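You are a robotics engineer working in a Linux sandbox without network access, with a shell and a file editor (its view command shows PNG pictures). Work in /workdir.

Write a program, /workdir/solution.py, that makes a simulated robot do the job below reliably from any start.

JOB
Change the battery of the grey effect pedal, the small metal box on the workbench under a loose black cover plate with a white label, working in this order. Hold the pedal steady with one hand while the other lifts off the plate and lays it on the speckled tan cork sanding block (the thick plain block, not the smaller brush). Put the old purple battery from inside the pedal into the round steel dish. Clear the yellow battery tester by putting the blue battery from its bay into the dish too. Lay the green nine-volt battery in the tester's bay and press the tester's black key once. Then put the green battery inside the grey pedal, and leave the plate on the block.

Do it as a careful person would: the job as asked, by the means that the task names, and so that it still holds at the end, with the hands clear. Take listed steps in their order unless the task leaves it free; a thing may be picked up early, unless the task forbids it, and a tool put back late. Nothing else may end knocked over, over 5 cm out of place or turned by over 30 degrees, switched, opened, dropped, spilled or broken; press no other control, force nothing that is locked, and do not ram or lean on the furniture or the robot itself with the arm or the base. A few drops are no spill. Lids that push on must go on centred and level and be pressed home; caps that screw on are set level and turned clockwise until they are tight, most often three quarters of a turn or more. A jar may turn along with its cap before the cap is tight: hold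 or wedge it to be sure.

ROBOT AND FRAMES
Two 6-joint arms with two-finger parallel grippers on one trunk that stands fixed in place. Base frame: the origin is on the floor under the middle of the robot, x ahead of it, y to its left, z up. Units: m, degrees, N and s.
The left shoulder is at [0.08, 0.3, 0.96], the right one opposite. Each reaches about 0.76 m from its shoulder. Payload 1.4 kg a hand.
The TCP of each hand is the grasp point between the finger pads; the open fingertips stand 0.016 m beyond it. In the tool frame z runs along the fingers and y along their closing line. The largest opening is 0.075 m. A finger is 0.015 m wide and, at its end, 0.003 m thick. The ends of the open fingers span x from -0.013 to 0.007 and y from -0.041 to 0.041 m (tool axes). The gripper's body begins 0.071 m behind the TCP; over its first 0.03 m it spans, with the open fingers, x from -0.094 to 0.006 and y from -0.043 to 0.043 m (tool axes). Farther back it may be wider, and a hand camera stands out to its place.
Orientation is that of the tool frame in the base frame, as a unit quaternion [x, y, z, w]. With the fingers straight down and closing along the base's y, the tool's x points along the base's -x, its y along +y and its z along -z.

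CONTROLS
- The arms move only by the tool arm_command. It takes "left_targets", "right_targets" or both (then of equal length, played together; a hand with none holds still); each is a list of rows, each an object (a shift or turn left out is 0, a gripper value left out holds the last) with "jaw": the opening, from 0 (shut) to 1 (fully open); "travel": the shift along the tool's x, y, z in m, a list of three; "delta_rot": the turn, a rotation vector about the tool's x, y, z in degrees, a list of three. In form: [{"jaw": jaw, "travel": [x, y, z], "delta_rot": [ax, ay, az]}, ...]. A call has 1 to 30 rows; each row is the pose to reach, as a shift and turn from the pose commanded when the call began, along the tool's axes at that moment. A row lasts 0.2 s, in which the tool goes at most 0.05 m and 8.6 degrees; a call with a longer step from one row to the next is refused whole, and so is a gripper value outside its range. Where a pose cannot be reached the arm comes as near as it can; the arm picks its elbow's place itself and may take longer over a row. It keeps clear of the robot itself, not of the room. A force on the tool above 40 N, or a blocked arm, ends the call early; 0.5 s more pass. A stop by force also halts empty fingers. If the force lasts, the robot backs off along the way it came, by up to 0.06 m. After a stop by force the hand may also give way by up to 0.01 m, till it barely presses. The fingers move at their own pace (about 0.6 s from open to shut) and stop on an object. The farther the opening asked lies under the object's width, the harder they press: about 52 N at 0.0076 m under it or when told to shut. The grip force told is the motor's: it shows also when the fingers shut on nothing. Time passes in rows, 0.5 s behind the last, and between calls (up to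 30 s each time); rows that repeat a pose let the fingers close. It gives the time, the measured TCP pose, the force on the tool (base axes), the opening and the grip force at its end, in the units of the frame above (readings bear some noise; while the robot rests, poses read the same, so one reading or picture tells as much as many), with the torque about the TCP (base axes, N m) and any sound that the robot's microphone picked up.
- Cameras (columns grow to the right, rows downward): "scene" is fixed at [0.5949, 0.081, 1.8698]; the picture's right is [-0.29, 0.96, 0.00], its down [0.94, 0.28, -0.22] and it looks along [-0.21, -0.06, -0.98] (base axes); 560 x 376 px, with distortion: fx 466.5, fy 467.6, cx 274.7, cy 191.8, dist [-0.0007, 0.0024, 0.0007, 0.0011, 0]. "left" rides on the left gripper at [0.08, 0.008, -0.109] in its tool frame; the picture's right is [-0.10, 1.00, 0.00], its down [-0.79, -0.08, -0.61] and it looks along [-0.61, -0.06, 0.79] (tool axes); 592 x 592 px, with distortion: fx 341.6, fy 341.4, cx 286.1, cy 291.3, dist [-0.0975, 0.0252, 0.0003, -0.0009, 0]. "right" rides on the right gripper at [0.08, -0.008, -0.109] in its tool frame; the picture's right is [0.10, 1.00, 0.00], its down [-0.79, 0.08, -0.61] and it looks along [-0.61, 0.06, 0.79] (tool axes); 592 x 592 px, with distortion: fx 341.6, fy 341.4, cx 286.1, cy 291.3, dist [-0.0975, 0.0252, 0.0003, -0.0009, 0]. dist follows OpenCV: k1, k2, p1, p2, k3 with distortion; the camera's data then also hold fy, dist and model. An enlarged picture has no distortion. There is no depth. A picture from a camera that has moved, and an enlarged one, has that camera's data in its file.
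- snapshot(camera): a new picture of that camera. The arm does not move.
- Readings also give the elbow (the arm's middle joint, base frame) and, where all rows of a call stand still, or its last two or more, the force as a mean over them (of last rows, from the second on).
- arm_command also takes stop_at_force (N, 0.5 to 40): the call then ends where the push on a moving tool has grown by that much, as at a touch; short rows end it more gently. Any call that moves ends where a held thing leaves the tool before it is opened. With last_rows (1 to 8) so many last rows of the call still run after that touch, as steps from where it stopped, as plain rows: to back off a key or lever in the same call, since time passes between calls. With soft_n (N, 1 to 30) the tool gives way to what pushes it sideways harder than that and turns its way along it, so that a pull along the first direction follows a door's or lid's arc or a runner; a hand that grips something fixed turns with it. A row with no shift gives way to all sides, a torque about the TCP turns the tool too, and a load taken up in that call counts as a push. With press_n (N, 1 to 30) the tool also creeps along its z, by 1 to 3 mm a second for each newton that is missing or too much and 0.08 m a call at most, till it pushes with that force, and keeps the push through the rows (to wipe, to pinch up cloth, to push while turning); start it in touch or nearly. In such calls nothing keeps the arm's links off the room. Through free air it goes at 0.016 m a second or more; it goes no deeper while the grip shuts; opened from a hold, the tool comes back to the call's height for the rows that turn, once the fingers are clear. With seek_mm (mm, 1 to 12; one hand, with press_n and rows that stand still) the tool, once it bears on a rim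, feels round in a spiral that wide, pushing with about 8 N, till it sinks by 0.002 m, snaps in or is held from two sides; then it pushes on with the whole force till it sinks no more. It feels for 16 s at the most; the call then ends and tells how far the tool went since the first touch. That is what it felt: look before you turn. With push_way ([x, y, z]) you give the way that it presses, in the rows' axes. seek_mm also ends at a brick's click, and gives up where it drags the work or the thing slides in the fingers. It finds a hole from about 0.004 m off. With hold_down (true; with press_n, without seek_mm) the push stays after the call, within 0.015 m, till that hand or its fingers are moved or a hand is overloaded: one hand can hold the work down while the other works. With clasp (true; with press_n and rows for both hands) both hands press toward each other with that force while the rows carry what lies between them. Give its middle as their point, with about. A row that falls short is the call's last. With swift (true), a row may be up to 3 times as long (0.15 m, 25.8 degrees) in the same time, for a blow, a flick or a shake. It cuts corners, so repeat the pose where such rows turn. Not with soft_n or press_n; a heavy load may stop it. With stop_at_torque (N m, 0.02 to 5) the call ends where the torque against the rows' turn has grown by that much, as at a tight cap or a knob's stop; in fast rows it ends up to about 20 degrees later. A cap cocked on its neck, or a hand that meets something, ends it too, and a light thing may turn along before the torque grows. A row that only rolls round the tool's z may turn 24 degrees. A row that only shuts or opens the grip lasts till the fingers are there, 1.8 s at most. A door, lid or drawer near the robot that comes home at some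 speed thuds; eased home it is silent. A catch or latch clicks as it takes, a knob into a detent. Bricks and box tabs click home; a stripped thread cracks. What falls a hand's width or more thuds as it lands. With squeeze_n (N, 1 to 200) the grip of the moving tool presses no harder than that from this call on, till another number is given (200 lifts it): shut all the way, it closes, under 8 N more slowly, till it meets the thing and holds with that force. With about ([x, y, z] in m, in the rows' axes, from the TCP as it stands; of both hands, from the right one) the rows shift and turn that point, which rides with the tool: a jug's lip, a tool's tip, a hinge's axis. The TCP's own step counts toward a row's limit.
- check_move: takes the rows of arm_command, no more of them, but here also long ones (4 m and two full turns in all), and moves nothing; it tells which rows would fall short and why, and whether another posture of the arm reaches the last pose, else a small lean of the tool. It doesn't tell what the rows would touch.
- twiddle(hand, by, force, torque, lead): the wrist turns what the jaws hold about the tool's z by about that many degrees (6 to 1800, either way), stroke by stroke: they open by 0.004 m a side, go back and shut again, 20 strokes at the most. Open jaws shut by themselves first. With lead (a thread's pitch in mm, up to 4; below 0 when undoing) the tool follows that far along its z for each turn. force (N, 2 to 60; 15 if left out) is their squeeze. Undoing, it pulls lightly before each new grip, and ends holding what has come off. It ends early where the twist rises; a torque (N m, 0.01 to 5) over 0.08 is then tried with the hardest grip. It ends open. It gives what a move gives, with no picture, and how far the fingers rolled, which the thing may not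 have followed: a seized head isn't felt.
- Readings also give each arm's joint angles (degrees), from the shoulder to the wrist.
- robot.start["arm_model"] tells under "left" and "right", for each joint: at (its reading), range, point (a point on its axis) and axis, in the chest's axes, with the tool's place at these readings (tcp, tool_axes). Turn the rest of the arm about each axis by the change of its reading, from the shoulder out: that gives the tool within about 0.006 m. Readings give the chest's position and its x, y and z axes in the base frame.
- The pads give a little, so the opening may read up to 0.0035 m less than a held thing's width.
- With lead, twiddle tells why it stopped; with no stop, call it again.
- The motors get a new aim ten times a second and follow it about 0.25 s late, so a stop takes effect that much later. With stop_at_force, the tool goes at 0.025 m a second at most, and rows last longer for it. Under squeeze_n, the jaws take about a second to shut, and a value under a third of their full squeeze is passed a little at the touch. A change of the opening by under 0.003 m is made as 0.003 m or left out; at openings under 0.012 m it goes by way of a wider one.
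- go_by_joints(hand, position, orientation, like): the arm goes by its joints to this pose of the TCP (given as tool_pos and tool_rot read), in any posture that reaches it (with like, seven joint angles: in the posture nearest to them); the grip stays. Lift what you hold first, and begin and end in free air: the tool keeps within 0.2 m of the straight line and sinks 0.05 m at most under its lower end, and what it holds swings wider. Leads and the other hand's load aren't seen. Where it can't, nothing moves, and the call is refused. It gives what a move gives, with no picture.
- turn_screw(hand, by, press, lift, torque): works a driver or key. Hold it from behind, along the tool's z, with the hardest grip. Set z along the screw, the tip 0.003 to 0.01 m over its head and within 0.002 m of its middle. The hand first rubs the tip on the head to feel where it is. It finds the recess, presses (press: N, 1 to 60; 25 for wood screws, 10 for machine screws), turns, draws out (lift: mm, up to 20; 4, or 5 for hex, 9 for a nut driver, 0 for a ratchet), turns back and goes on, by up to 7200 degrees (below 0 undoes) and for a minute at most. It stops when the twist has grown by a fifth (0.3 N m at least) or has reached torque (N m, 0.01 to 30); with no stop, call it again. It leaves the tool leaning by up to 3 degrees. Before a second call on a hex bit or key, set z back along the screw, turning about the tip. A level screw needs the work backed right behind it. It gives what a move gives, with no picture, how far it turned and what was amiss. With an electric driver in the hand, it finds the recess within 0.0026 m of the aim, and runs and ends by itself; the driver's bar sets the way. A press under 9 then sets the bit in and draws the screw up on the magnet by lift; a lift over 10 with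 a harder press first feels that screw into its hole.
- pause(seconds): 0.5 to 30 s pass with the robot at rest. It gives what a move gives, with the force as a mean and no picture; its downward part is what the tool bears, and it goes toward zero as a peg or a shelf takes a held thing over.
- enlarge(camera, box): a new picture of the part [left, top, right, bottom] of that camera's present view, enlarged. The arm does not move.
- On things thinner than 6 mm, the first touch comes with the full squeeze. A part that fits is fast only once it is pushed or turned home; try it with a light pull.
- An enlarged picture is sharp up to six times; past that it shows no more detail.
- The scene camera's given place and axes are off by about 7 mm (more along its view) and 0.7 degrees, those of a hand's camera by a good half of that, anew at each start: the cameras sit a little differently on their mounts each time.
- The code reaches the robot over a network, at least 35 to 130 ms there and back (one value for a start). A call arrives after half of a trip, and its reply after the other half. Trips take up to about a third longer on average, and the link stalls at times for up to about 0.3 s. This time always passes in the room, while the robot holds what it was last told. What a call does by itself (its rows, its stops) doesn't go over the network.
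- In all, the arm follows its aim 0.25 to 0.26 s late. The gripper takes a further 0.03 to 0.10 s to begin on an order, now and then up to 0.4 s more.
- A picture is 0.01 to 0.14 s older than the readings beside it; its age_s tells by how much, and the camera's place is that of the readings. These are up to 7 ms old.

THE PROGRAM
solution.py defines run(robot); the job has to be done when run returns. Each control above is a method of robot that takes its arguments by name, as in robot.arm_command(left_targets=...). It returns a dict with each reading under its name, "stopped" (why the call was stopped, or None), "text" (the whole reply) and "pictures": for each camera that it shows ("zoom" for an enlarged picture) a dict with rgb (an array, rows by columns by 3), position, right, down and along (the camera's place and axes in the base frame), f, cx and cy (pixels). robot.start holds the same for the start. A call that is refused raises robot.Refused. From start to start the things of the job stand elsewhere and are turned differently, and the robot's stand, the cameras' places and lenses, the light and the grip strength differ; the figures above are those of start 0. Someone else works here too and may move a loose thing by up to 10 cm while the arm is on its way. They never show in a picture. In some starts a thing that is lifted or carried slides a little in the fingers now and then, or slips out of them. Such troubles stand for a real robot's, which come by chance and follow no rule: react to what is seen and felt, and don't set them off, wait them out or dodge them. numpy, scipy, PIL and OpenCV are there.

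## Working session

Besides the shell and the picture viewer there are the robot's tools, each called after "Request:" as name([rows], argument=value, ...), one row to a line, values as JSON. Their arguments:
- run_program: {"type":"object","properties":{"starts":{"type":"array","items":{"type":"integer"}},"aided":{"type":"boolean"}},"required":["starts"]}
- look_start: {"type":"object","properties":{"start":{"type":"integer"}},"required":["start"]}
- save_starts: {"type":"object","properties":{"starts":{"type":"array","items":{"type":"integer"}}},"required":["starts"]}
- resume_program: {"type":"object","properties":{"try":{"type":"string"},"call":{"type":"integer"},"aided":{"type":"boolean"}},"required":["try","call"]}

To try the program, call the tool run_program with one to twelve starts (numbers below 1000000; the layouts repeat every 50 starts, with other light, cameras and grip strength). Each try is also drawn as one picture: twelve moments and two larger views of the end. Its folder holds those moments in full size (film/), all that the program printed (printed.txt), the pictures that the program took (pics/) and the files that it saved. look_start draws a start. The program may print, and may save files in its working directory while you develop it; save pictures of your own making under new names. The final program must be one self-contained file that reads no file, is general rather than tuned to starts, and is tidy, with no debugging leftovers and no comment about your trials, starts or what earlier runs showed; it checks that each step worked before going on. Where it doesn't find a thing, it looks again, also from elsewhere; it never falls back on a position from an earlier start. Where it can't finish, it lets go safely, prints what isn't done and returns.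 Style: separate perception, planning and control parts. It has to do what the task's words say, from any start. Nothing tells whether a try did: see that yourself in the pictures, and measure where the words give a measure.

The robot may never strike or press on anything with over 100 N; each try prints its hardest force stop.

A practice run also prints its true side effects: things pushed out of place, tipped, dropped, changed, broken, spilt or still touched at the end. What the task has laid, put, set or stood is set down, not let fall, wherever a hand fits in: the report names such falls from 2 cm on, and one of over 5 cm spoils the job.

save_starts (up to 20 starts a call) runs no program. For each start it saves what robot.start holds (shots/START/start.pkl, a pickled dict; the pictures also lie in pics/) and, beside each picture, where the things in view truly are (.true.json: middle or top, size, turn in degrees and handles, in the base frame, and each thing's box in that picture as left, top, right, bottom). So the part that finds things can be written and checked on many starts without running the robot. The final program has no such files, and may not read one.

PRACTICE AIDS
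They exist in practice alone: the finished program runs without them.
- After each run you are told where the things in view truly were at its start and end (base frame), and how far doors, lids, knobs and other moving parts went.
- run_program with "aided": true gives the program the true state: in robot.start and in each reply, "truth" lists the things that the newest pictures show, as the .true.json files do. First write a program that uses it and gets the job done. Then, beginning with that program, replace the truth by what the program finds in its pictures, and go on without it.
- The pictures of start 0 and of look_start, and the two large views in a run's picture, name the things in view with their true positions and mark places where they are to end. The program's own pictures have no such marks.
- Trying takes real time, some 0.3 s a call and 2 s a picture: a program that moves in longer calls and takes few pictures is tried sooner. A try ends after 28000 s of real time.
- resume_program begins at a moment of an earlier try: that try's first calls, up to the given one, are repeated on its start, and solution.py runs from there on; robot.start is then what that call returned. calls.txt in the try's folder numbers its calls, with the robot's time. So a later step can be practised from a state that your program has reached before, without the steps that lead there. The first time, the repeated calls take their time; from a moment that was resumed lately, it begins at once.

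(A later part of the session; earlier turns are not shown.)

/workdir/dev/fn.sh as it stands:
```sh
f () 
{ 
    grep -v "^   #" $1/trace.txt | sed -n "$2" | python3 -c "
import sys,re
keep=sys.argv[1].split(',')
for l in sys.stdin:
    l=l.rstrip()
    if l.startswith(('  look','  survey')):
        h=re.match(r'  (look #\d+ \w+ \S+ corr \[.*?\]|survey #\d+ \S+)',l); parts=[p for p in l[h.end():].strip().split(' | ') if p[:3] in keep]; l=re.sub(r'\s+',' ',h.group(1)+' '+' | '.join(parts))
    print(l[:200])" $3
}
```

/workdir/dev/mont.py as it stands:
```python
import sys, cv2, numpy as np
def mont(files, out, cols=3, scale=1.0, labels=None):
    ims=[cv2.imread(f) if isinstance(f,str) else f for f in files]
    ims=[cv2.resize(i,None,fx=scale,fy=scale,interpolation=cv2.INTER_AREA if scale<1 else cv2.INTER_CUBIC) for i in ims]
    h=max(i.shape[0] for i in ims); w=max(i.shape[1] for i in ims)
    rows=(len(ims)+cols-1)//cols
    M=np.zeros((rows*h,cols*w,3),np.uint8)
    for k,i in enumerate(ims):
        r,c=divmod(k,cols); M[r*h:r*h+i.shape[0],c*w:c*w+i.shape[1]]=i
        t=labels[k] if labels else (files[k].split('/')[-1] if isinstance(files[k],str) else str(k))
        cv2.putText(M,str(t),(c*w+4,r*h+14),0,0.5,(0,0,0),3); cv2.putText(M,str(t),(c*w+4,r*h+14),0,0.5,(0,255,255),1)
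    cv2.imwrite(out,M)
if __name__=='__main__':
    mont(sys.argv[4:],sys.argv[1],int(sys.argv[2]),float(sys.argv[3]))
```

```bash
cd /workdir/runs; . ../dev/fn.sh; f 021_start39 '1,45p' dis,pla,ped | cut -c1-230; echo ......; f 021_start39 '125,215p' dis | cut -c1-200
```

```text
survey #5 11.2s pla 0.16/206 e[-7.6 15.3 0.5]1 | ped 0.36/245 e[-5.3 14.2 0. ]1 | dis 0.05/180 e[-7.9 21.2 0. ]
  mount left True [  80.9    5.7 -112.7] 0.6864288229285821
look #8 left 1.3s corr [-10.7 11.9 5.8 -1.2 -0.7 1.2] pla 0.88/179 e[-7.2 16.7 0.5]1 | ped 0.86/93 e[-7. 16.6 0. ]1 | dis 0.88/153 e[-7.9 17.6 -0. ]
  mount right True [  87.2   -9.7 -115.2] 0.9442937540682302
look #12 right 1.5s corr [-1.6 5.3 -4.4 -4. 3. 1.1] pla 0.88/206 e[-6.9 16.3 0.5]0 | ped 0.93/132 e[-6.5 16.5 0. ]1
MOVE plate
INSPECT plate
look #14 right 1.7s corr [-1.4 -0.7 -1.6 -0.1 -0.1 -0.2] pla 0.92/206 e[-6.9 16.6 0.5]0 | ped 0.88/137 e[-6.1 16.6 0. ]1 | dis 0.84/154 e[-8.2 17.8 -0. ]
INSPECT pedal
look #16 right 4.5s corr [-1.6 2.4 -0.1 0.1 0.1 0.1] pla 0.96/206 e[-6.8 16.4 0.5]0 | ped 0.10/200 e[-5.9 16.3 0. ]1 | dis 0.85/149 e[-7.7 17.6 -0. ]
 approach right pedal cost 3.38 at [568.  -90.3 933.5] yaw 62 pitch 55 roll 0 open 26
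look #19 right 3.5s corr [ 2.2 1.4 -3.6 0.3 1. 0.1] pla 0.59/65 e[-6.9 16.3 0.5]0 | ped 0.11/12 e[-6.1 17.7 0. ]2 | dis? 0.00/0 e[-7.7 17.6 -0. ]
look #21 right 2.7s corr [ 0.7 -1.8 -0.5 0.1 0.2 -0.1] ped 0.24/112 e[-7. 18.4 0. ]2
  steer miss [ 1.7  1.  -1.2  0.2] angle 0.5
look #23 right 2.2s corr [ 0. 0.2 0. -0. 0. 0. ] ped 0.80/104 e[-6.9 18.4 0. ]1
  steer miss [-0.4  0.7 -0.9 -0.2] angle 0.7
  lowered; off by [-1.2  0.3 -0.1] () {'slack': 0.0025}
 approach left plate cost 1.78 at [432.7 -48.1 936.8] yaw 0 pitch 35 roll 0 open 75
look #27 left 1.7s corr [-1.5 0.4 -2.7 -0.4 0.9 -0.3] pla 0.81/180 e[-5.7 15.7 0.5]0 | ped 0.86/140 e[-6. 16.2 0. ]1 | dis 0.80/108 e[-9. 17.8 -0. ]
PRINT Trying again: the plate is not where it was.
survey #29 7.3s pla? 0.16/206 e[-6.7 15.7 0.5]1 | ped 0.97/62 e[-6. 16.2 0. ]1 | dis 0.84/180 e[-9. 17.8 -0. ]
MOVE plate
INSPECT plate
look #33 right 1.4s corr [ 0.6 -0.9 2.1 0. -0.3 -0.1] pla 0.91/206 e[-6.9 16.1 0.5]1 | ped 0.95/131 e[-6. 16.9 0. ]1 | dis 0.83/150 e[-8. 16.9 -0. ]
INSPECT pedal
look #35 right 4.7s corr [-4.2 -0.4 -9.1 -0.9 1.4 -0.3] pla 0.67/206 e[-12.4 17.2 0.5]1 | ped 0.93/130 e[-3.2 16.9 0. ]0 | dis 0.80/131 e[-4.1 16.8 0. ]
 approach right pedal cost 1.01 at [576.2 -74.3 934.3] yaw 83 pitch 50 roll -0 open 18
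look #38 right 0.5s corr [ 4.1 0.4 10.4 1. -1. 0.2] pla 0.60/187 e[-13. 18.3 0.5]0 | ped 0.84/152 e[-3. 17.2 0. ]0 | dis 0.66/166 e[-4.5 15.4 -0. ]
look #40 right 0.5s corr [ 0.9 -1.1 -2. -0. -0.1 0.1] pla 0.53/29 e[-13.5 18.4 0.5]0 | ped 0.88/137 e[-3.3 18. 0. ]1
  steer miss [0.9 2.7 7.7 0.2] angle 0.8
look #43 right 0.4s corr [ 0. -0.1 0.3 0.1 -0. 0. ] pla 0.67/163 e[-13.6 18.3 0.5]0 | ped 0.86/152 e[-3.3 18.4 0. ]1 | dis 0.81/63 e[-4.4 15.3 -0. ]
  steer miss [ 0.1  0.4 -1.7  0.1] angle 0.4
  lowered; off by [-1.   0.  -2.4] () {'slack': 0.0025}
 approach left plate cost 1.44 at [430.8 -29.1 937.1] yaw -7 pitch 30 roll 0 open 75
look #47 left 1.4s corr [ 2.6 0.4 -0.4 -0. -0.3 -0.1] pla 0.77/206 e[-5.9 16.3 0.5]1 | ped 0.93/139 e[-4.7 15.3 0. ]0 | dis 0.71/107 e[-6.7 15.9 -0. ]
look #49 left 1.3s corr [-1.1 -1.6 -0.1 -0.1 0. -0.2] pla 0.77/206 e[-5.6 16.6 0.5]1 | ped 0.90/141 e[-4.4 15.7 0. ]0 | dis 0.78/85 e[-7.6 16.2 -0. ]
  steer miss [4.5 0.1 1.  0.3] angle 0.5
look #52 left 1.4s corr [-0.2 -0.3 -0.3 0. 0.1 -0.1] pla 0.77/206 e[-5.5 16.7 0.5]1 | ped 0.92/141 e[-4.3 15.8 0. ]0 | dis 0.71/104 e[-7.9 16.2 -0. ]
  steer miss [ 0.6  0.7  1.6 -0. ] angle 0.5
  lowered; off by [-1.1 -0.1 -2.2] (0.0, np.float64(0.0036666666672285166)) {}
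look #54 left 1.5s corr [-0.7 -0.1 0.2 0.1 0.1 0.2] pla 0.75/206 e[-5.8 16.5 0.5]1 | ped 0.90/126 e[-4.6 15.7 0. ]0 | dis 0.87/77 e[-8.3 16.4 -0. ]
look #56 left 1.7s corr [-0.1 -0.1 0.3 -0. -0. 0.1] pla 0.77/206 e[-5.7 16.3 0.5]1 | ped 0.89/138 e[-4.5 15.3 0. ]1 | dis 0.92/74 e[-8.5 16.5 -0. ]
look #59 left 1.6s corr [-0. -0.1 -0.1 0. -0. -0. ] pla 0.75/206 e[-5.6 16.2 0.5]1 | ped 0.90/138 e[-4.5 15.2 0. ]1 | dis 0.91/71 e[-8.2 16.6 -0. ]
look #65 left 1.7s corr [ 0. 0. -0.1 0.1 0. -0. ] pla 0.77/205 e[-4.6 16.1 0.5]1 | ped 0.87/135 e[-4.5 15. 0. ]1 | dis 0.94/67 e[-8. 16.7 -0. ]
look #71 left 1.7s corr [ 0.7 0.5 -0.3 -0.1 0. -0.1] pla 0.74/203 e[-4.3 15.3 0.5]0 | ped 0.88/130 e[-4.2 15.3 0. ]1 | dis 0.94/65 e[-7.6 16.6 0. ]
......
     grip [ 1.6  0.2 13.3]  yaw 58 pitch 40 roll -0 load tilt [-1.5  0.3]
 approach right bench cost 1.61 at [ 578.  -119.8  899.9] yaw 30 pitch 39 roll 0 open 30
look #150 right 1.2s corr [ 1.8 -1.9 1. -0.1 -0.1 -0.2] dis 0.74/149 e[-6.8 12.8 -0. ]
     grip [ 2.1  0.2 13.8]  yaw 30 pitch 39 roll 0 load tilt [-0.1  0.1]
look #152 right 1.2s corr [ 0.3 -0. 1.6 -0. -0.1 -0. ] dis 0.73/150 e[-7. 12.7 -0. ]
     grip [ 2.1  0.1 13.8]  yaw 30 pitch 39 roll 0 load tilt [ 0.1 -0.1]
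  steer miss [-0.7  1.3 -7.6  0.2] angle 0.6
look #154 right 1.1s corr [-0.6 0.7 -0.5 -0.1 0. 0.1] dis 0.74/150 e[-6.6 12.2 -0. ]
     grip [ 2.   0.2 13.7]  yaw 30 pitch 38 roll 0 load tilt [0.6 0.2]
  steer miss [-0.5  0.4  0.5 -0. ] angle 0.1
  lowered; off by [ 0.9 -0.2 -0.9] () {'push': 0.004, 'slack': 0.003}
PRINT Not done: put the purple battery into the dish; put the blue battery into the dish; test the green battery; put the green battery into the pedal; check the result
TRUTH ped [523. -61. 904.] yaw -8.0 tilt 0; pla [441.  49. 911.] yaw -105.0 tilt 0; blo [440.  50. 895.] yaw 75.0 tilt 0; pur [ 588. -131.  888.] yaw -150.0 tilt 0; dis [600. 100. 901.] yaw -90.0 tilt
```

```bash
cd /workdir; cat dev/dbg.py; cat dev/t33.py; cat dev/replay.py
```

```text
# ---- debugging harness (not part of the final program)
import pickle, time, traceback, builtins
np.set_printoptions(suppress=True,precision=1,linewidth=200)
_out=open('trace.txt','w')
def note(*a): builtins.print(*a,file=_out,flush=True)
_NAMES={'grey effect pedal':'pedal','pedal base plate':'plate','battery tester':'tester','sanding block':'block','steel parts dish':'dish','old nine-volt battery':'purple battery','blue nine-volt battery':'blue battery','green nine-volt battery':'green battery'}
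class Spy:
    def __init__(s,robot): s.r=robot; s.start=robot.start; s.Refused=robot.Refused; s.n=0; s.truth={}; s.pic=None; s.views=[]
    def __getattr__(s,n):
        def f(**k):
            r=getattr(s.r,n)(**k); s.n+=1
            for t in r.get('truth',[]) or []:
                if t['name'] in _NAMES: s.truth[_NAMES[t['name']]]=t
            if r.get('pictures'): s.pic=list(r['pictures'].values())[0]; s.picn=s.n
            if n=='arm_command':
                h='left' if 'left_targets' in k else 'right'; rows=k[h+'_targets']
                extra=[f'{kk}={str(v)[:160]}' for kk,v in r.items() if v and not kk.startswith(('left_','right_','chest','text','pictures','clock','truth','left joints','right joints'))]
                note(f"   #{s.n} t={r['clock']:.0f} {h} rows={len(rows)}",f"jaw={rows[-1]['jaw']*75:.1f}" if 'jaw' in rows[-1] else '',np.array(r[h+'_tool_pos'])*1e3,'w=%.1f g=%.0f F='%(r[h+'_gripper_width']*1e3,r[h+'_gripper_force']),np.array(r[h+'_contact_force']),*extra)
            return r
        return f
def _ypr(T):
    y=T.R[:,1]; yaw=math.degrees(math.atan2(-y[0],y[1])); f=turn(Z,yaw)[:,0]; z=T.R[:,2]
    return f'yaw {yaw:.0f} pitch {math.degrees(math.atan2(z@f,-z[2])):.0f} roll {math.degrees(math.asin(y[2])):.0f}'
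def _mv(m):
    if m is None: return 'None'
    T=m.anchor.pose@m.tool
    return f'{m.hand.side} {m.anchor.name} cost {m.cost:.2f} at {T.p*1e3} {_ypr(T)} open {m.opening*1e3:.0f}'
def _wrap(cls,name,before=None,after=None):
    f=getattr(cls,name)
    def g(self,*a,**k):
        if before: before(self,*a,**k)
        t=time.process_time(); r=f(self,*a,**k)
        if after: after(self,r,time.process_time()-t,*a,**k)
        return r
    setattr(cls,name,g)
_fits=[]
for _n in('search','refine'): _wrap(Fit,_n,after=lambda f,r,t,*a,**k:_fits.append(f) if not _fits or _fits[-1] is not f else None)
def _draw(job,tag):
    if not _fits: return
    im=np.uint8(255*(_fits[-1].view.rgb[:,:,::-1]/255)**0.8); im[_fits[-1].view.covered]//=2; im=cv2.resize(im,None,fx=1.5,fy=1.5,interpolation=cv2.INTER_CUBIC); done=set()
    for f in _fits[::-1]:
        for t,e in zip(f.things,f.edges()):
            if t.name in done or not len(e): continue
            done.add(t.name); o,s=e.match(f.view,2)
            for p,oo,ss in zip(e.pixels,o,s):
                q=(p+.5)*1.5-.5; cv2.circle(im,(int(q[0]*16),int(q[1]*16)),16,(0,255,0) if ss>.5 and abs(oo)<1.5 else (0,0,255),-1,cv2.LINE_AA,4)
    cv2.imwrite(f'v{job.robot.picn:03d}_{tag}.jpg',im,[1,88])
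def _things(job,seen):
    Q={}
    for f in _fits:
        for t in f.things:
            if t.name in f.matched: Q[t.name]=(f.quality(t),f.seen[t.name])
    o=[]
    for t in job.scene.things:
        if t.name in Q:
            tr=job.robot.truth.get(t.name); e=''
            if tr and t.pose is not None: e=f" e{(t.pose.p-tr['centre'])*1e3}{wrap(t.pose.yaw-tr['yaw'],360 if 'batt' in t.name else 180):.0f}" if t.name!='dish' else f" e{(t.pose.p-tr['centre'])*1e3}"
            o.append(f"{t.name[:3]}{'' if t in seen else '*' if t.held else '?'} {Q[t.name][0]:.2f}/{Q[t.name][1]}{e}")
    return ' | '.join(o)
_looks=[]
def _save(L,kind,hand,w):
    def P(p): return None if p is None else (p.p.copy(),p.R.copy())
    _looks.append(dict(kind=kind,side=hand and hand.side,wanted=[t.name for t in w],opened=not L.scene.covered(L.scene.pedal),things=[(t.name,P(t.pose),t.doubt.copy(),t.held) for t in L.scene.things],trust={t.name:t.trust for t in L.scene.things},
        hands={h.side:dict(q=h.drive.q.copy(),opening=h.drive.opening,state=h.calibration.state.copy(),cov=h.calibration.cov.copy(),last=h.calibration.last,mount=P(h.mount),gains=h.gains,load=h.load and h.load.name,grip=P(h.grip),firm=P(h.firm_grip)) for h in L.crew.hands},gains=L.gains))
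def _keep(L):
    p=dict(L.robot.pic); p['rgb']=cv2.imencode('.jpg',p['rgb'][:,:,::-1],[1,97,cv2.IMWRITE_JPEG_SAMPLING_FACTOR,cv2.IMWRITE_JPEG_SAMPLING_FACTOR_444])[1]
    _looks[-1].update(pic=p,n=L.robot.picn,truth=dict(L.robot.truth),after=[(t.name,t.pose and (t.pose.p,t.pose.R)) for t in L.scene.things])
def _prelook(job,hand,*w): _fits.clear(); hand.before=hand.pose; _save(job,'look',hand,w)
def _look(job,seen,t,hand,*w):
    note(f'  look #{job.robot.picn} {hand.side} {t:.1f}s corr',hand.before.twist_to(hand.pose)*np.r_[[1e3]*3,[57.3]*3],_things(job,seen)); _draw(job,hand.side); _keep(job)
    if hand.load is not None: G=hand.grip.inverse(); note('     grip',G.p*1e3,'SLID' if hand.grip is hand.firm_grip else '',_ypr(hand.pose),'load tilt',np.degrees(np.arcsin(hand.load.pose.R[2,:2])))
_wrap(Lookout,'look',_prelook,_look)
_wrap(Lookout,'survey',lambda j:(_fits.clear(),j.crew.park(*j.crew.idle()),_save(j,'survey',None,())),lambda j,seen,t:(note(f'  survey #{j.robot.picn} {t:.1f}s',_things(j,seen)),_draw(j,'scene'),_keep(j)))
_wrap(Hand,'calibrate_mount',lambda h:_fits.clear(),lambda h,r,t:note('  mount',h.side,r,h.mount.p*1e3,_fits[-1].quality(_fits[-1].things[0])))
_wrap(Hand,'steer',lambda h,g,tol:note('  steer miss',h.miss(g)*[1e3,1e3,1e3,1],'angle %.1f'%h.pose.gap(g)[1]))
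_wrap(Hand,'lower',None,lambda h,r,t,p,*a,**k:note('  lowered; off by',(h.pose.p-p)*1e3,a,k))
_wrap(Job,'approach',lambda j,m,*a,**k:note(' approach',_mv(m)))
_wrap(Planner,'next_carry',None,lambda j,r,t,*a:note(f' plan {t:.1f}s',r and (_mv(r[0]),'->',r[1].anchor.name,getattr(r[1],'places',[''])[0])))
_wrap(Job,'move',lambda j,t,*a,**k:note('MOVE',t.name))
_wrap(Lookout,'inspect',lambda j,t,*a,**k:note('INSPECT',t.name))
def print(*a): builtins.print(*a); note('PRINT',*a)
def main(spy): Job(spy).run()
def run(robot):
    t=time.time(); spy=Spy(robot)
    try: main(spy)
    except Exception: note(traceback.format_exc()); builtins.print(traceback.format_exc()[-500:])
    pickle.dump(dict(start={k:v for k,v in robot.start.items() if k!='pictures'},looks=_looks),open('looks.pkl','wb'))
    note('TRUTH',*[f"{k[:3]} {np.array(v['centre'])*1e3} yaw {v.get('yaw')} tilt {v.get('tilt')};" for k,v in spy.truth.items()])
    builtins.print('real time %.0f'%(time.time()-t))
from replay import *
import replay as rp
f0=Scene._adopt
def ad(s,t,p,d): builtins.print('adopt',t.name,p.p*1e3,round(p.yaw),p.R[2].round(2)); f0(s,t,p,d)
Scene._adopt=ad
f1=Scene.find
def fi(s,t,*a,**k): builtins.print('find',t.name,a[3:],k); return f1(s,t,*a,**k)
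Scene.find=fi
D=load(sys.argv[1])
for n in sys.argv[2:]: replay(D,int(n))
"""Offline replay of one look: replay(run, n) rebuilds the state and calls Lookout.look again."""
import sys,os; sys.path.insert(0,'/workdir/dev')
src=open('/workdir/dev/sol.py').read()+open('/workdir/dev/dbg.py').read().replace("open('trace.txt','w')","__import__('sys').stdout")
exec(src)
import glob
os.makedirs('/tmp/rp',exist_ok=True)
class Fake:
    Refused=RuntimeError
    def __init__(s,start,L): s.start=start; s.L=L; s.truth=L['truth']; s.picn=L['n']; s.pic=dict(L['pic']); s.pic['rgb']=cv2.imdecode(L['pic']['rgb'],1)[:,:,::-1].copy()
    def snapshot(s,camera): return {'pictures':{camera:s.pic}}
def load(run):
    return pickle.load(open(glob.glob(f'/workdir/runs/{run}*/looks.pkl')[0],'rb'))
def rebuild(D,n):
    L=next(l for l in D['looks'] if l.get('n')==n); start=dict(D['start'])
    start['pictures']=pickle.load(open('/workdir/shots/0/start.pkl','rb'))['pictures']
    job=Job(Fake(start,L)); P=lambda p:None if p is None else Pose(*p)
    by={t.name:t for t in job.scene.things}
    for name,p,d,h in L['things']: by[name].pose,by[name].doubt,by[name].held=P(p),d,h
    for name,v in L.get('trust',{}).items(): by[name].trust=v
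    for h in job.crew.hands:
        s=L['hands'][h.side]; h.drive.q,h.drive.opening=s['q'],s['opening']; c=h.calibration; c.state,c.cov,c.last=s['state'].copy(),s['cov'].copy(),s['last']
        h.mount,h.gains,h.load,h.grip,h.firm_grip=P(s['mount']),s['gains'],by.get(s['load']),P(s['grip']),P(s['firm'])
    job.lookout.gains=L['gains']; job.crew.park=lambda *a:None
    return job,L,by
def replay(D,n):
    job,L,by=rebuild(D,n); os.chdir('/tmp/rp')
    if L['kind']=='look': job.lookout.look(getattr(job.crew,L['side']),*[by[w] for w in L['wanted']])
    else: job.lookout.survey()
    return job
if __name__=='__main__':
    D=load(sys.argv[1])
    for n in (map(int,sys.argv[2:]) if sys.argv[2:] else [l['n'] for l in D['looks'] if 'n' in l]): replay(D,n)
```

```bash
cd /workdir/runs; grep -v "^   #" 021_start39/trace.txt | sed -n '45,125p' | cut -c1-260 | sed 's/  */ /g'
```

```text
 look #71 left 1.7s corr [ 0.7 0.5 -0.3 -0.1 0. -0.1] pla 0.74/203 e[-4.3 15.3 0.5]0 | ped 0.88/130 e[-4.2 15.3 0. ]1 | tes 0.86/100 e[-4.9 18.7 -0. ]1 | blo 0.75/72 e[-5.4 15.8 -0. ]-0 | dis 0.94/65 e[-7.6 16.6 0. ] | blu 0.72/20 e[-2. 16. 0.5]1 | g
 look #74 left 1.6s corr [ 0.6 0.2 -0.4 -0. 0. -0.1] pla* 0.89/185 e[-4.3 16. 0.4]1 | ped 0.96/40 e[-4.4 15.7 0. ]1 | tes 0.87/123 e[-4.7 18.9 -0. ]1 | blo 0.82/81 e[-5.9 15.1 -0. ]-0 | dis 0.80/83 e[-7.6 16.1 -0. ] | blu 0.78/28 e[-1.8 16. 0.5]1 | g
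 grip [-43.4 -0.4 33.2] yaw -7 pitch 28 roll 1 load tilt [-1. 0.5]
 approach left block cost 0.32 at [448.3 118.4 919.1] yaw -105 pitch 29 roll 1 open 75
 look #76 left 1.1s corr [-0.7 -0.2 1.5 0.5 -0. 0.3] pla* 0.89/185 e[-5.5 14.1 0.8]0 | ped 0.83/117 e[-5. 15.5 0. ]1 | blo 0.86/57 e[-6.2 15.2 -0. ]-0 | dis 0.96/73 e[-6.5 16.3 0. ]
 grip [-43.5 -0.4 33.4] yaw -104 pitch 29 roll 3 load tilt [-0.5 2.5]
 look #78 left 0.9s corr [-0.2 0.9 -0.2 0.2 -0.2 -0. ] pla* 0.89/187 e[-6.2 15. -0.1]1 | ped 0.76/111 e[-5.1 15.8 0. ]1 | blo 0.81/45 e[-6.3 14.1 -0. ]0 | dis 0.95/72 e[-6.3 16.4 0. ]
 grip [-43.6 -0.5 33.7] yaw -105 pitch 29 roll 2 load tilt [-0.5 0.8]
 steer miss [-2.2 3.4 -0.8 0.1] angle 1.1
 look #80 left 1.0s corr [-0.2 0.1 0.2 0. -0.1 0. ] pla* 0.89/187 e[-6.2 14.8 -0.4]1 | ped 0.76/117 e[-5.1 16. 0. ]1 | blo 0.84/45 e[-6.2 14. -0. ]0 | dis 0.93/68 e[-6.3 16.2 0. ]
 grip [-43.6 -0.4 33.6] yaw -105 pitch 29 roll 1 load tilt [ 0.1 -0. ]
 steer miss [1.1 1.5 0. 0.3] angle 0.3
 lowered; off by [ 0.6 -2. -0.5] () {'push': 0.004, 'slack': 0.003}
INSPECT plate
 look #88 left 1.1s corr [ 1.6 0. 0.3 -0.4 0. 0.2] pla 0.92/206 e[-5.5 15. 0.5]0 | ped 0.92/200 e[-4.7 15.2 0. ]1 | dis 0.81/149 e[-6.2 16.7 0. ] | gre 0.80/43 e[-0.1 13.9 0.5]-180
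MOVE purple battery
INSPECT purple battery
 survey #90 1.9s pla 0.83/197 e[-5.5 15. 0.5]0 | ped 0.89/245 e[-4.7 15.2 0. ]1 | tes 0.92/186 e[-4.7 18.9 -0. ]1 | dis 0.85/180 e[-6.2 16.7 0. ] | pur 0.85/35 e[-8.9 18.3 0.5]-4 | blu 0.81/39 e[-1.8 16. 0.5]1 | gre 0.96/39 e[-0.1 13.9 0.5]-180
 look #92 right 1.8s corr [ 0.1 1.7 1.9 0.2 -0.6 -0.2] pla 0.92/99 e[-5.8 14.9 0.6]0 | ped 0.95/234 e[-4.7 15.9 0. ]1 | tes 0.90/126 e[-3.8 17.7 0. ]-0 | dis 0.80/180 e[-6.4 16.5 0. ] | pur 0.94/39 e[-4.4 16.7 0.5]-0 | blu 0.98/20 e[-2.4 16.6 0.5]2 |
 plan 0.7s ('right purple battery cost 3.01 at [545.8 -56.5 918.4] yaw 83 pitch 40 roll -0 open 35', '->', 'dish', '')
 approach right purple battery cost 3.01 at [545.8 -56.5 918.4] yaw 83 pitch 40 roll -0 open 35
 look #95 right 1.1s corr [-1.3 3.4 -1.1 -0.1 0.2 0.3] pla 0.83/177 e[-4.5 13.6 0.4]-0 | ped 0.81/245 e[-4.5 16.3 0. ]1 | dis 0.79/127 e[-6.5 15.6 -0. ] | pur 0.90/23 e[-5.4 17.8 0.5]0
 look #97 right 1.1s corr [-0.2 0.3 0.5 -0.1 0. -0.1] pla 0.80/166 e[-3.9 13.1 0.3]-0 | ped 0.79/229 e[-4.5 16.4 0. ]1 | dis 0.74/120 e[-7. 15. -0.] | pur 0.94/21 e[-5.3 18.4 0.5]0
 steer miss [ 0.7 0.2 -0.5 -0.1] angle 0.7
 lowered; off by [-1.2 0.5 -7.5] () {'slack': inf}
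 look #99 right 2.1s corr [ 1.1 -0.6 -1.3 -0. -0.1 -0.2] pla 0.72/111 e[-4.1 13. 0.4]-0 | ped 0.74/184 e[-4.7 17.1 0. ]1 | dis 0.94/52 e[-7.6 14.9 -0. ] | pur? 0.00/0 e[-5.3 18.4 0.5]0
 steer miss [-0.1 0.1 8.9 0.1] angle 1.0
 look #101 right 4.7s corr [-0.1 0.8 1.1 -0. -0. 0. ] pla 0.76/125 e[-3.8 12.7 0.4]-0 | ped 0.75/202 e[-4.7 17.2 0. ]1 | dis 0.77/86 e[-7.8 14.4 -0. ] | pur? 0.05/7 e[-5.3 18.4 0.5]0
 steer miss [-0.9 -1.1 2.6 -0.1] angle 0.7
 lowered; off by [-1.9 -0.3 -1.8] (0.0, np.float64(0.0036666666666694825)) {}
 look #105 right 1.4s corr [-0.8 -0.3 0.1 -0. 0. 0.2] pla 0.86/170 e[-3.7 12.3 0.3]-0 | ped 0.79/215 e[-4.6 16. 0. ]1 | dis 0.74/101 e[-7.4 14. -0. ] | pur* 0.80/11 e[-4.4 18.2 -1. ]1 | gre 0.99/14 e[-0.1 16.1 0.5]-179
 grip [ 2.2 0.1 13.7] yaw 83 pitch 39 roll 1 load tilt [-0.2 -0.4]
 approach right dish cost 1.00 at [570. 88.1 916.2] yaw 60 pitch 47 roll 0 open 30
 look #107 right 0.9s corr [-0.9 -6.3 -3.1 0.1 -0. 0.2] pla 0.70/31 e[-4. 12.7 0.4]0 | dis 0.76/160 e[-6.9 15. -0. ] | pur* 0.78/11 e[-5.5 17.5 -0.7]2
 grip [ 2.1 0.1 13.8] yaw 61 pitch 49 roll -0 load tilt [-9.4 0.2]
 look #109 right 1.4s corr [0. 0. 0. 0. 0. 0.] pla? 0.32/25 e[-4. 12.7 0.4]0 | dis? 0.01/150 e[-6.9 15. -0. ] | pur* 0.90/11 e[ 5.6 25. 29.9]2
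 grip [ 1.4 0.1 13.3] yaw 60 pitch 48 roll -0 load tilt [-9.9 0.5]
PRINT Trying again: the dish is not where it was.
 survey #110 1.4s pla 0.85/76 e[-4. 12.7 0.4]0 | ped 0.93/211 e[-4.6 16. 0. ]1 | tes 0.91/186 e[-3.8 17.7 0. ]-0 | dis 0.83/114 e[-6.9 15. -0. ] | blu 0.81/39 e[-2.4 16.6 0.5]2 | gre 0.97/39 e[-0.1 16.1 0.5]-179
MOVE purple battery
INSPECT dish
 survey #111 0.8s pla 0.85/76 e[-4. 12.7 0.4]0 | ped 0.93/211 e[-4.6 16. 0. ]1 | tes 0.92/186 e[-3.8 17.7 0. ]-0 | dis 0.83/114 e[-6.9 15. -0. ] | blu 0.82/39 e[-2.4 16.6 0.5]2 | gre 0.96/39 e[-0.1 16.1 0.5]-179
 look #113 right 6.9s corr [0. 0. 0. 0. 0. 0.] pla? 0.29/163 e[-4. 12.7 0.4]0 | ped? 0.20/92 e[-4.6 16. 0. ]1 | dis? 0.15/180 e[-6.9 15. -0. ] | pur* 0.66/11 e[-16.8 5.9 -31. ]1
 grip [ 1.7 0.1 13.5] yaw 29 pitch 32 roll 0 load tilt [6.8 0.1]
 look #115 right 3.8s corr [3.9 3.1 2.8 0. 0. 0.1] pla 0.93/206 e[-5.3 14.9 0.4]0 | ped 0.93/127 e[-4.3 15.3 0. ]1 | tes 0.87/236 e[-3.8 17.5 0. ]0 | dis? 0.30/180 e[-7. 15.4 -0. ] | pur* 0.87/11 e[-0.4 15.1 -0.1]1 | blu 0.95/36 e[-2.5 16.4 0.5]1 | gre
 grip [ 2.1 0.1 13.7] yaw 16 pitch 20 roll 0 load tilt [19.3 0.1]
 look #117 right 3.0s corr [-0.9 2.1 1.2 0.4 0.4 -0.1] ped 0.94/195 e[-4.5 15.7 0. ]1 | tes 0.90/220 e[-3. 16.7 0. ]1 | dis? 0.02/114 e[-6. 17.1 -0. ] | pur* 0.79/11 e[ 0.5 15.4 -0.7]2 | blu 0.95/36 e[-2.2 16.2 0.5]1 | gre 0.96/41 e[-0.8 15.6 0.5]-1
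 grip [ 2.1 0.1 13.7] yaw 7 pitch 24 roll 1 load tilt [15. -0.3]
 look #119 right 2.0s corr [ 1. -0. -0.7 -0.2 0.3 0.3] tes 0.84/148 e[-3.4 16.3 0. ]0 | dis? 0.03/102 e[-6. 17.1 -0. ] | pur* 0.91/11 e[ 1.9 12.8 1.5]1 | blu 0.97/25 e[-2.2 16.2 0.5]1 | gre 0.89/50 e[-0.7 16. 0.5]-179
 grip [ 2.2 0.2 13.3] yaw -2 pitch 15 roll -0 load tilt [23.8 0.3]
 look #121 right 1.5s corr [-0.2 -4.3 0.5 -0.4 -1. -0.6] pla 0.96/169 e[-5.3 14.5 0.4]1 | ped 0.94/234 e[-4.1 15.5 0. ]1 | tes 0.94/27 e[-3.6 17.6 0. ]1 | dis 0.07/109 e[-6.3 16.1 -0. ] | pur* 0.60/20 e[-2.8 15.6 0.1]1
 grip [ 2. 0.1 13.8] yaw 20 pitch 34 roll -0 load tilt [5.5 0.3]
 look #123 right 2.2s corr [-1.4 2.1 -0.6 0. 0. 0.1] pla 0.95/185 e[-5.2 14.7 0.4]0 | ped 0.94/244 e[-4.3 15.5 0. ]1 | tes 0.89/114 e[-3.3 17.3 0. ]-0 | dis 0.04/98 e[-6.2 15.7 -0. ] | pur* 0.88/11 e[-2.5 15.6 0.2]1 | blu 0.96/18 e[-2.1 16.5 0.5]1 
 grip [ 1.9 0.2 13.5] yaw 18 pitch 28 roll 0 load tilt [10.8 -0.4]
 look #125 right 1.0s corr [-0.9 3.1 -1.4 0.3 0.4 -0.1] tes 0.86/223 e[-2.8 16.9 0. ]0 | dis? 0.00/0 e[-6.2 15.7 -0. ] | pur* 0.42/11 e[-1. 16.5 -0.1]1 | blu 0.98/39 e[-2.4 16.4 0.5]1
 grip [ 1.9 0.2 13.5] yaw -0 pitch 30 roll 0 load tilt [ 8.9 -0.7]
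 look #127 right 1.0s corr [ 0.4 -4.4 2.6 -0.3 -0.3 -0.1] pla 0.89/36 e[-5.4 15.1 0.4]0 | ped 0.92/94 e[-4.2 15.2 0. ]1 | dis 0.87/180 e[-6.1 16.5 -0. ] | pur* 0.60/20 e[-4.6 15.8 0.7]1
 grip [ 2.1 0.1 13.9] yaw 21 pitch 43 roll -0 load tilt [-4.1 0.3]
 look #129 right 2.0s corr [-0.1 3.3 -0.9 -0.1 0.1 -0.2] ped 0.93/181 e[-4.8 15.8 0. ]1 | tes 0.94/152 e[-2.3 16.2 0. ]0 | dis 0.15/86 e[-6.1 16.2 -0. ] | pur* 0.89/11 e[-3.3 16.5 0.6]1 | blu 0.92/31 e[-2.3 15.7 0.5]1
 grip [ 2. 0.2 13.7] yaw 13 pitch 35 roll -0 load tilt [3.7 0.5]
 look #131 right 1.3s corr [ 2.2 -3.4 -0.6 0.1 -0. -0.1] pla 0.94/185 e[-5.7 15.3 0.5]-0 | ped 0.93/57 e[-5. 15.7 0. ]1 | dis 0.23/133 e[-6.1 16.7 -0. ] | pur* 0.87/11 e[-6. 16.2 0.4]1
 grip [ 2.3 0.1 13.9] yaw 74 pitch 32 roll 0 load tilt [7.4 0.4]
 look #133 right 2.5s corr [0.5 0.7 0.3 0.4 0.4 0.6] pla 0.90/124 e[-4.8 15.8 0.5]0 | ped 0.90/148 e[-4.3 15.4 0. ]1 | tes 0.87/149 e[-3.4 16.2 0. ]-0 | blo 0.83/21 e[-6.8 13.5 -0. ]0 | dis? 0.11/122 e[-5.4 16.8 -0. ] | pur* 0.90/11 e[-2.5 14.7 1.2]1 | bl
 grip [ 2.1 0.2 13.4] yaw 61 pitch 24 roll 1 load tilt [15.2 -0.9]
 look #135 right 1.5s corr [-1.3 1.5 0.3 -0.4 -0.1 -0.4] ped 0.91/245 e[-4.7 15. 0. ]1 | tes 0.92/233 e[-2.3 16.2 0. ]1 | dis? 0.89/124 e[-5.8 13.8 -0. ] | pur* 0.89/11 e[-2. 16.2 0.1]1 | blu 0.97/39 e[-2.4 15.6 0.5]1 | gre 0.97/50 e[-1.1 16.2 0.5]-1
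 grip [ 2. 0.2 13.7] yaw 52 pitch 32 roll -1 load tilt [7. 1.5]
 look #137 right 1.2s corr [ 1.1 0.4 -0.6 -0.1 0.5 0.3] tes 0.89/117 e[-3.4 15.8 0. ]0 | dis? 0.23/85 e[-9.4 5. -0. ] | pur* 0.91/11 e[-0.2 15.5 1.1]1 | gre 0.92/48 e[-0.4 16.4 0.5]-179
 grip [ 2.1 0.1 13.6] yaw 44 pitch 24 roll 0 load tilt [15.5 -0.3]
 look #139 right 1.4s corr [ 0. -1.8 -0.2 0. -0.4 -0.4] pla 0.91/206 e[-4.8 15. 0.5]-0 | ped 0.96/224 e[-4.8 15.8 0. ]1 | dis 0.13/95 e[-6. 15.3 -0. ] | pur* 0.81/11 e[-2.7 16.9 -0.4]1
 grip [ 1.8 0.2 13.5] yaw 65 pitch 37 roll -1 load tilt [2.3 1.3]
 look #141 right 1.5s corr [-1.2 1.5 0.1 0.1 -0. 0.3] pla 0.92/206 e[-4.8 14.9 0.5]-0 | ped 0.95/245 e[-4.6 15.4 0. ]1 | dis 0.81/124 e[-5.7 15.1 -0. ] | pur* 0.89/11 e[-2.8 16.4 0.1]1
 grip [ 2.1 0.2 13.8] yaw 63 pitch 33 roll -0 load tilt [6.4 0.5]
 look #143 right 2.1s corr [-0.4 1.1 -0.2 -0.3 0. -0.2] tes 0.91/236 e[-2.2 15.3 0. ]1 | dis? 0.21/98 e[-8.1 2.5 0. ] | pur* 0.75/11 e[-1.6 17.6 1.3]1 | blu 0.95/35 e[-2.5 15.8 0.5]1 | gre 0.96/29 e[-1.2 16.2 0.5]-180
 grip [ 2.1 0.1 13.8] yaw 45 pitch 44 roll -1 load tilt [-4.8 1.3]
 look #145 right 0.5s corr [-0.8 -2.8 1.1 0.1 -0.3 -0.1] pla 0.88/43 e[-5. 15.3 0.5]-0 | ped 0.90/98 e[-4.4 15. 0. ]0 | dis 0.87/180 e[-5.3 15.8 -0. ] | pur* 0.59/20 e[-4. 15.3 0.7]0
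 grip [ 2.1 0.1 13.8] yaw 21 pitch 43 roll -0 load tilt [-4.2 0.2]
 look #147 right 1.7s corr [-0.6 1.8 -1.6 0.2 0.2 0. ] pla 0.89/156 e[-3.9 13.5 0.4]-0 | ped 0.87/245 e[-4.5 15.4 0. ]1 | tes 0.93/50 e[-2.9 16.4 0. ]1 | blo? 0.31/20 e[-6.8 13.5 -0. ]0 | dis? 0.90/143 e[-5.5 14.1 -0. ] | pur* 0.88/11 e[-2.6 17.5 -0.1]
 grip [ 1.6 0.2 13.4] yaw 58 pitch 40 roll -0 load tilt [-1.5 0.2]
PRINT Stopping: the dish cannot be found.
 look #148 right 1.5s corr [-0.1 0.1 -0.1 -0. -0. 0. ] pla 0.89/156 e[-3.8 13.3 0.4]-0 | ped 0.87/245 e[-4.5 15.4 0. ]1 | tes 0.94/50 e[-3. 16.6 0. ]1 | blo? 0.31/21 e[-6.8 13.5 -0. ]0 | pur* 0.97/14 e[-2.7 17.6 -0.1]0 | gre 0.99/16 e[-1.3 15.8 0.5]-
 grip [ 1.6 0.2 13.3] yaw 58 pitch 40 roll -0 load tilt [-1.5 0.3]
```

```bash
cd /workdir; python3 dev/mont.py view/a.png 3 0.5 runs/021_start39/v027_left.jpg runs/021_start39/v107_right.jpg runs/021_start39/v109_right.jpg runs/021_start39/v113_right.jpg runs/021_start39/v115_right.jpg runs/021_start39/v117_right.jpg
```

```text
(no output)
```

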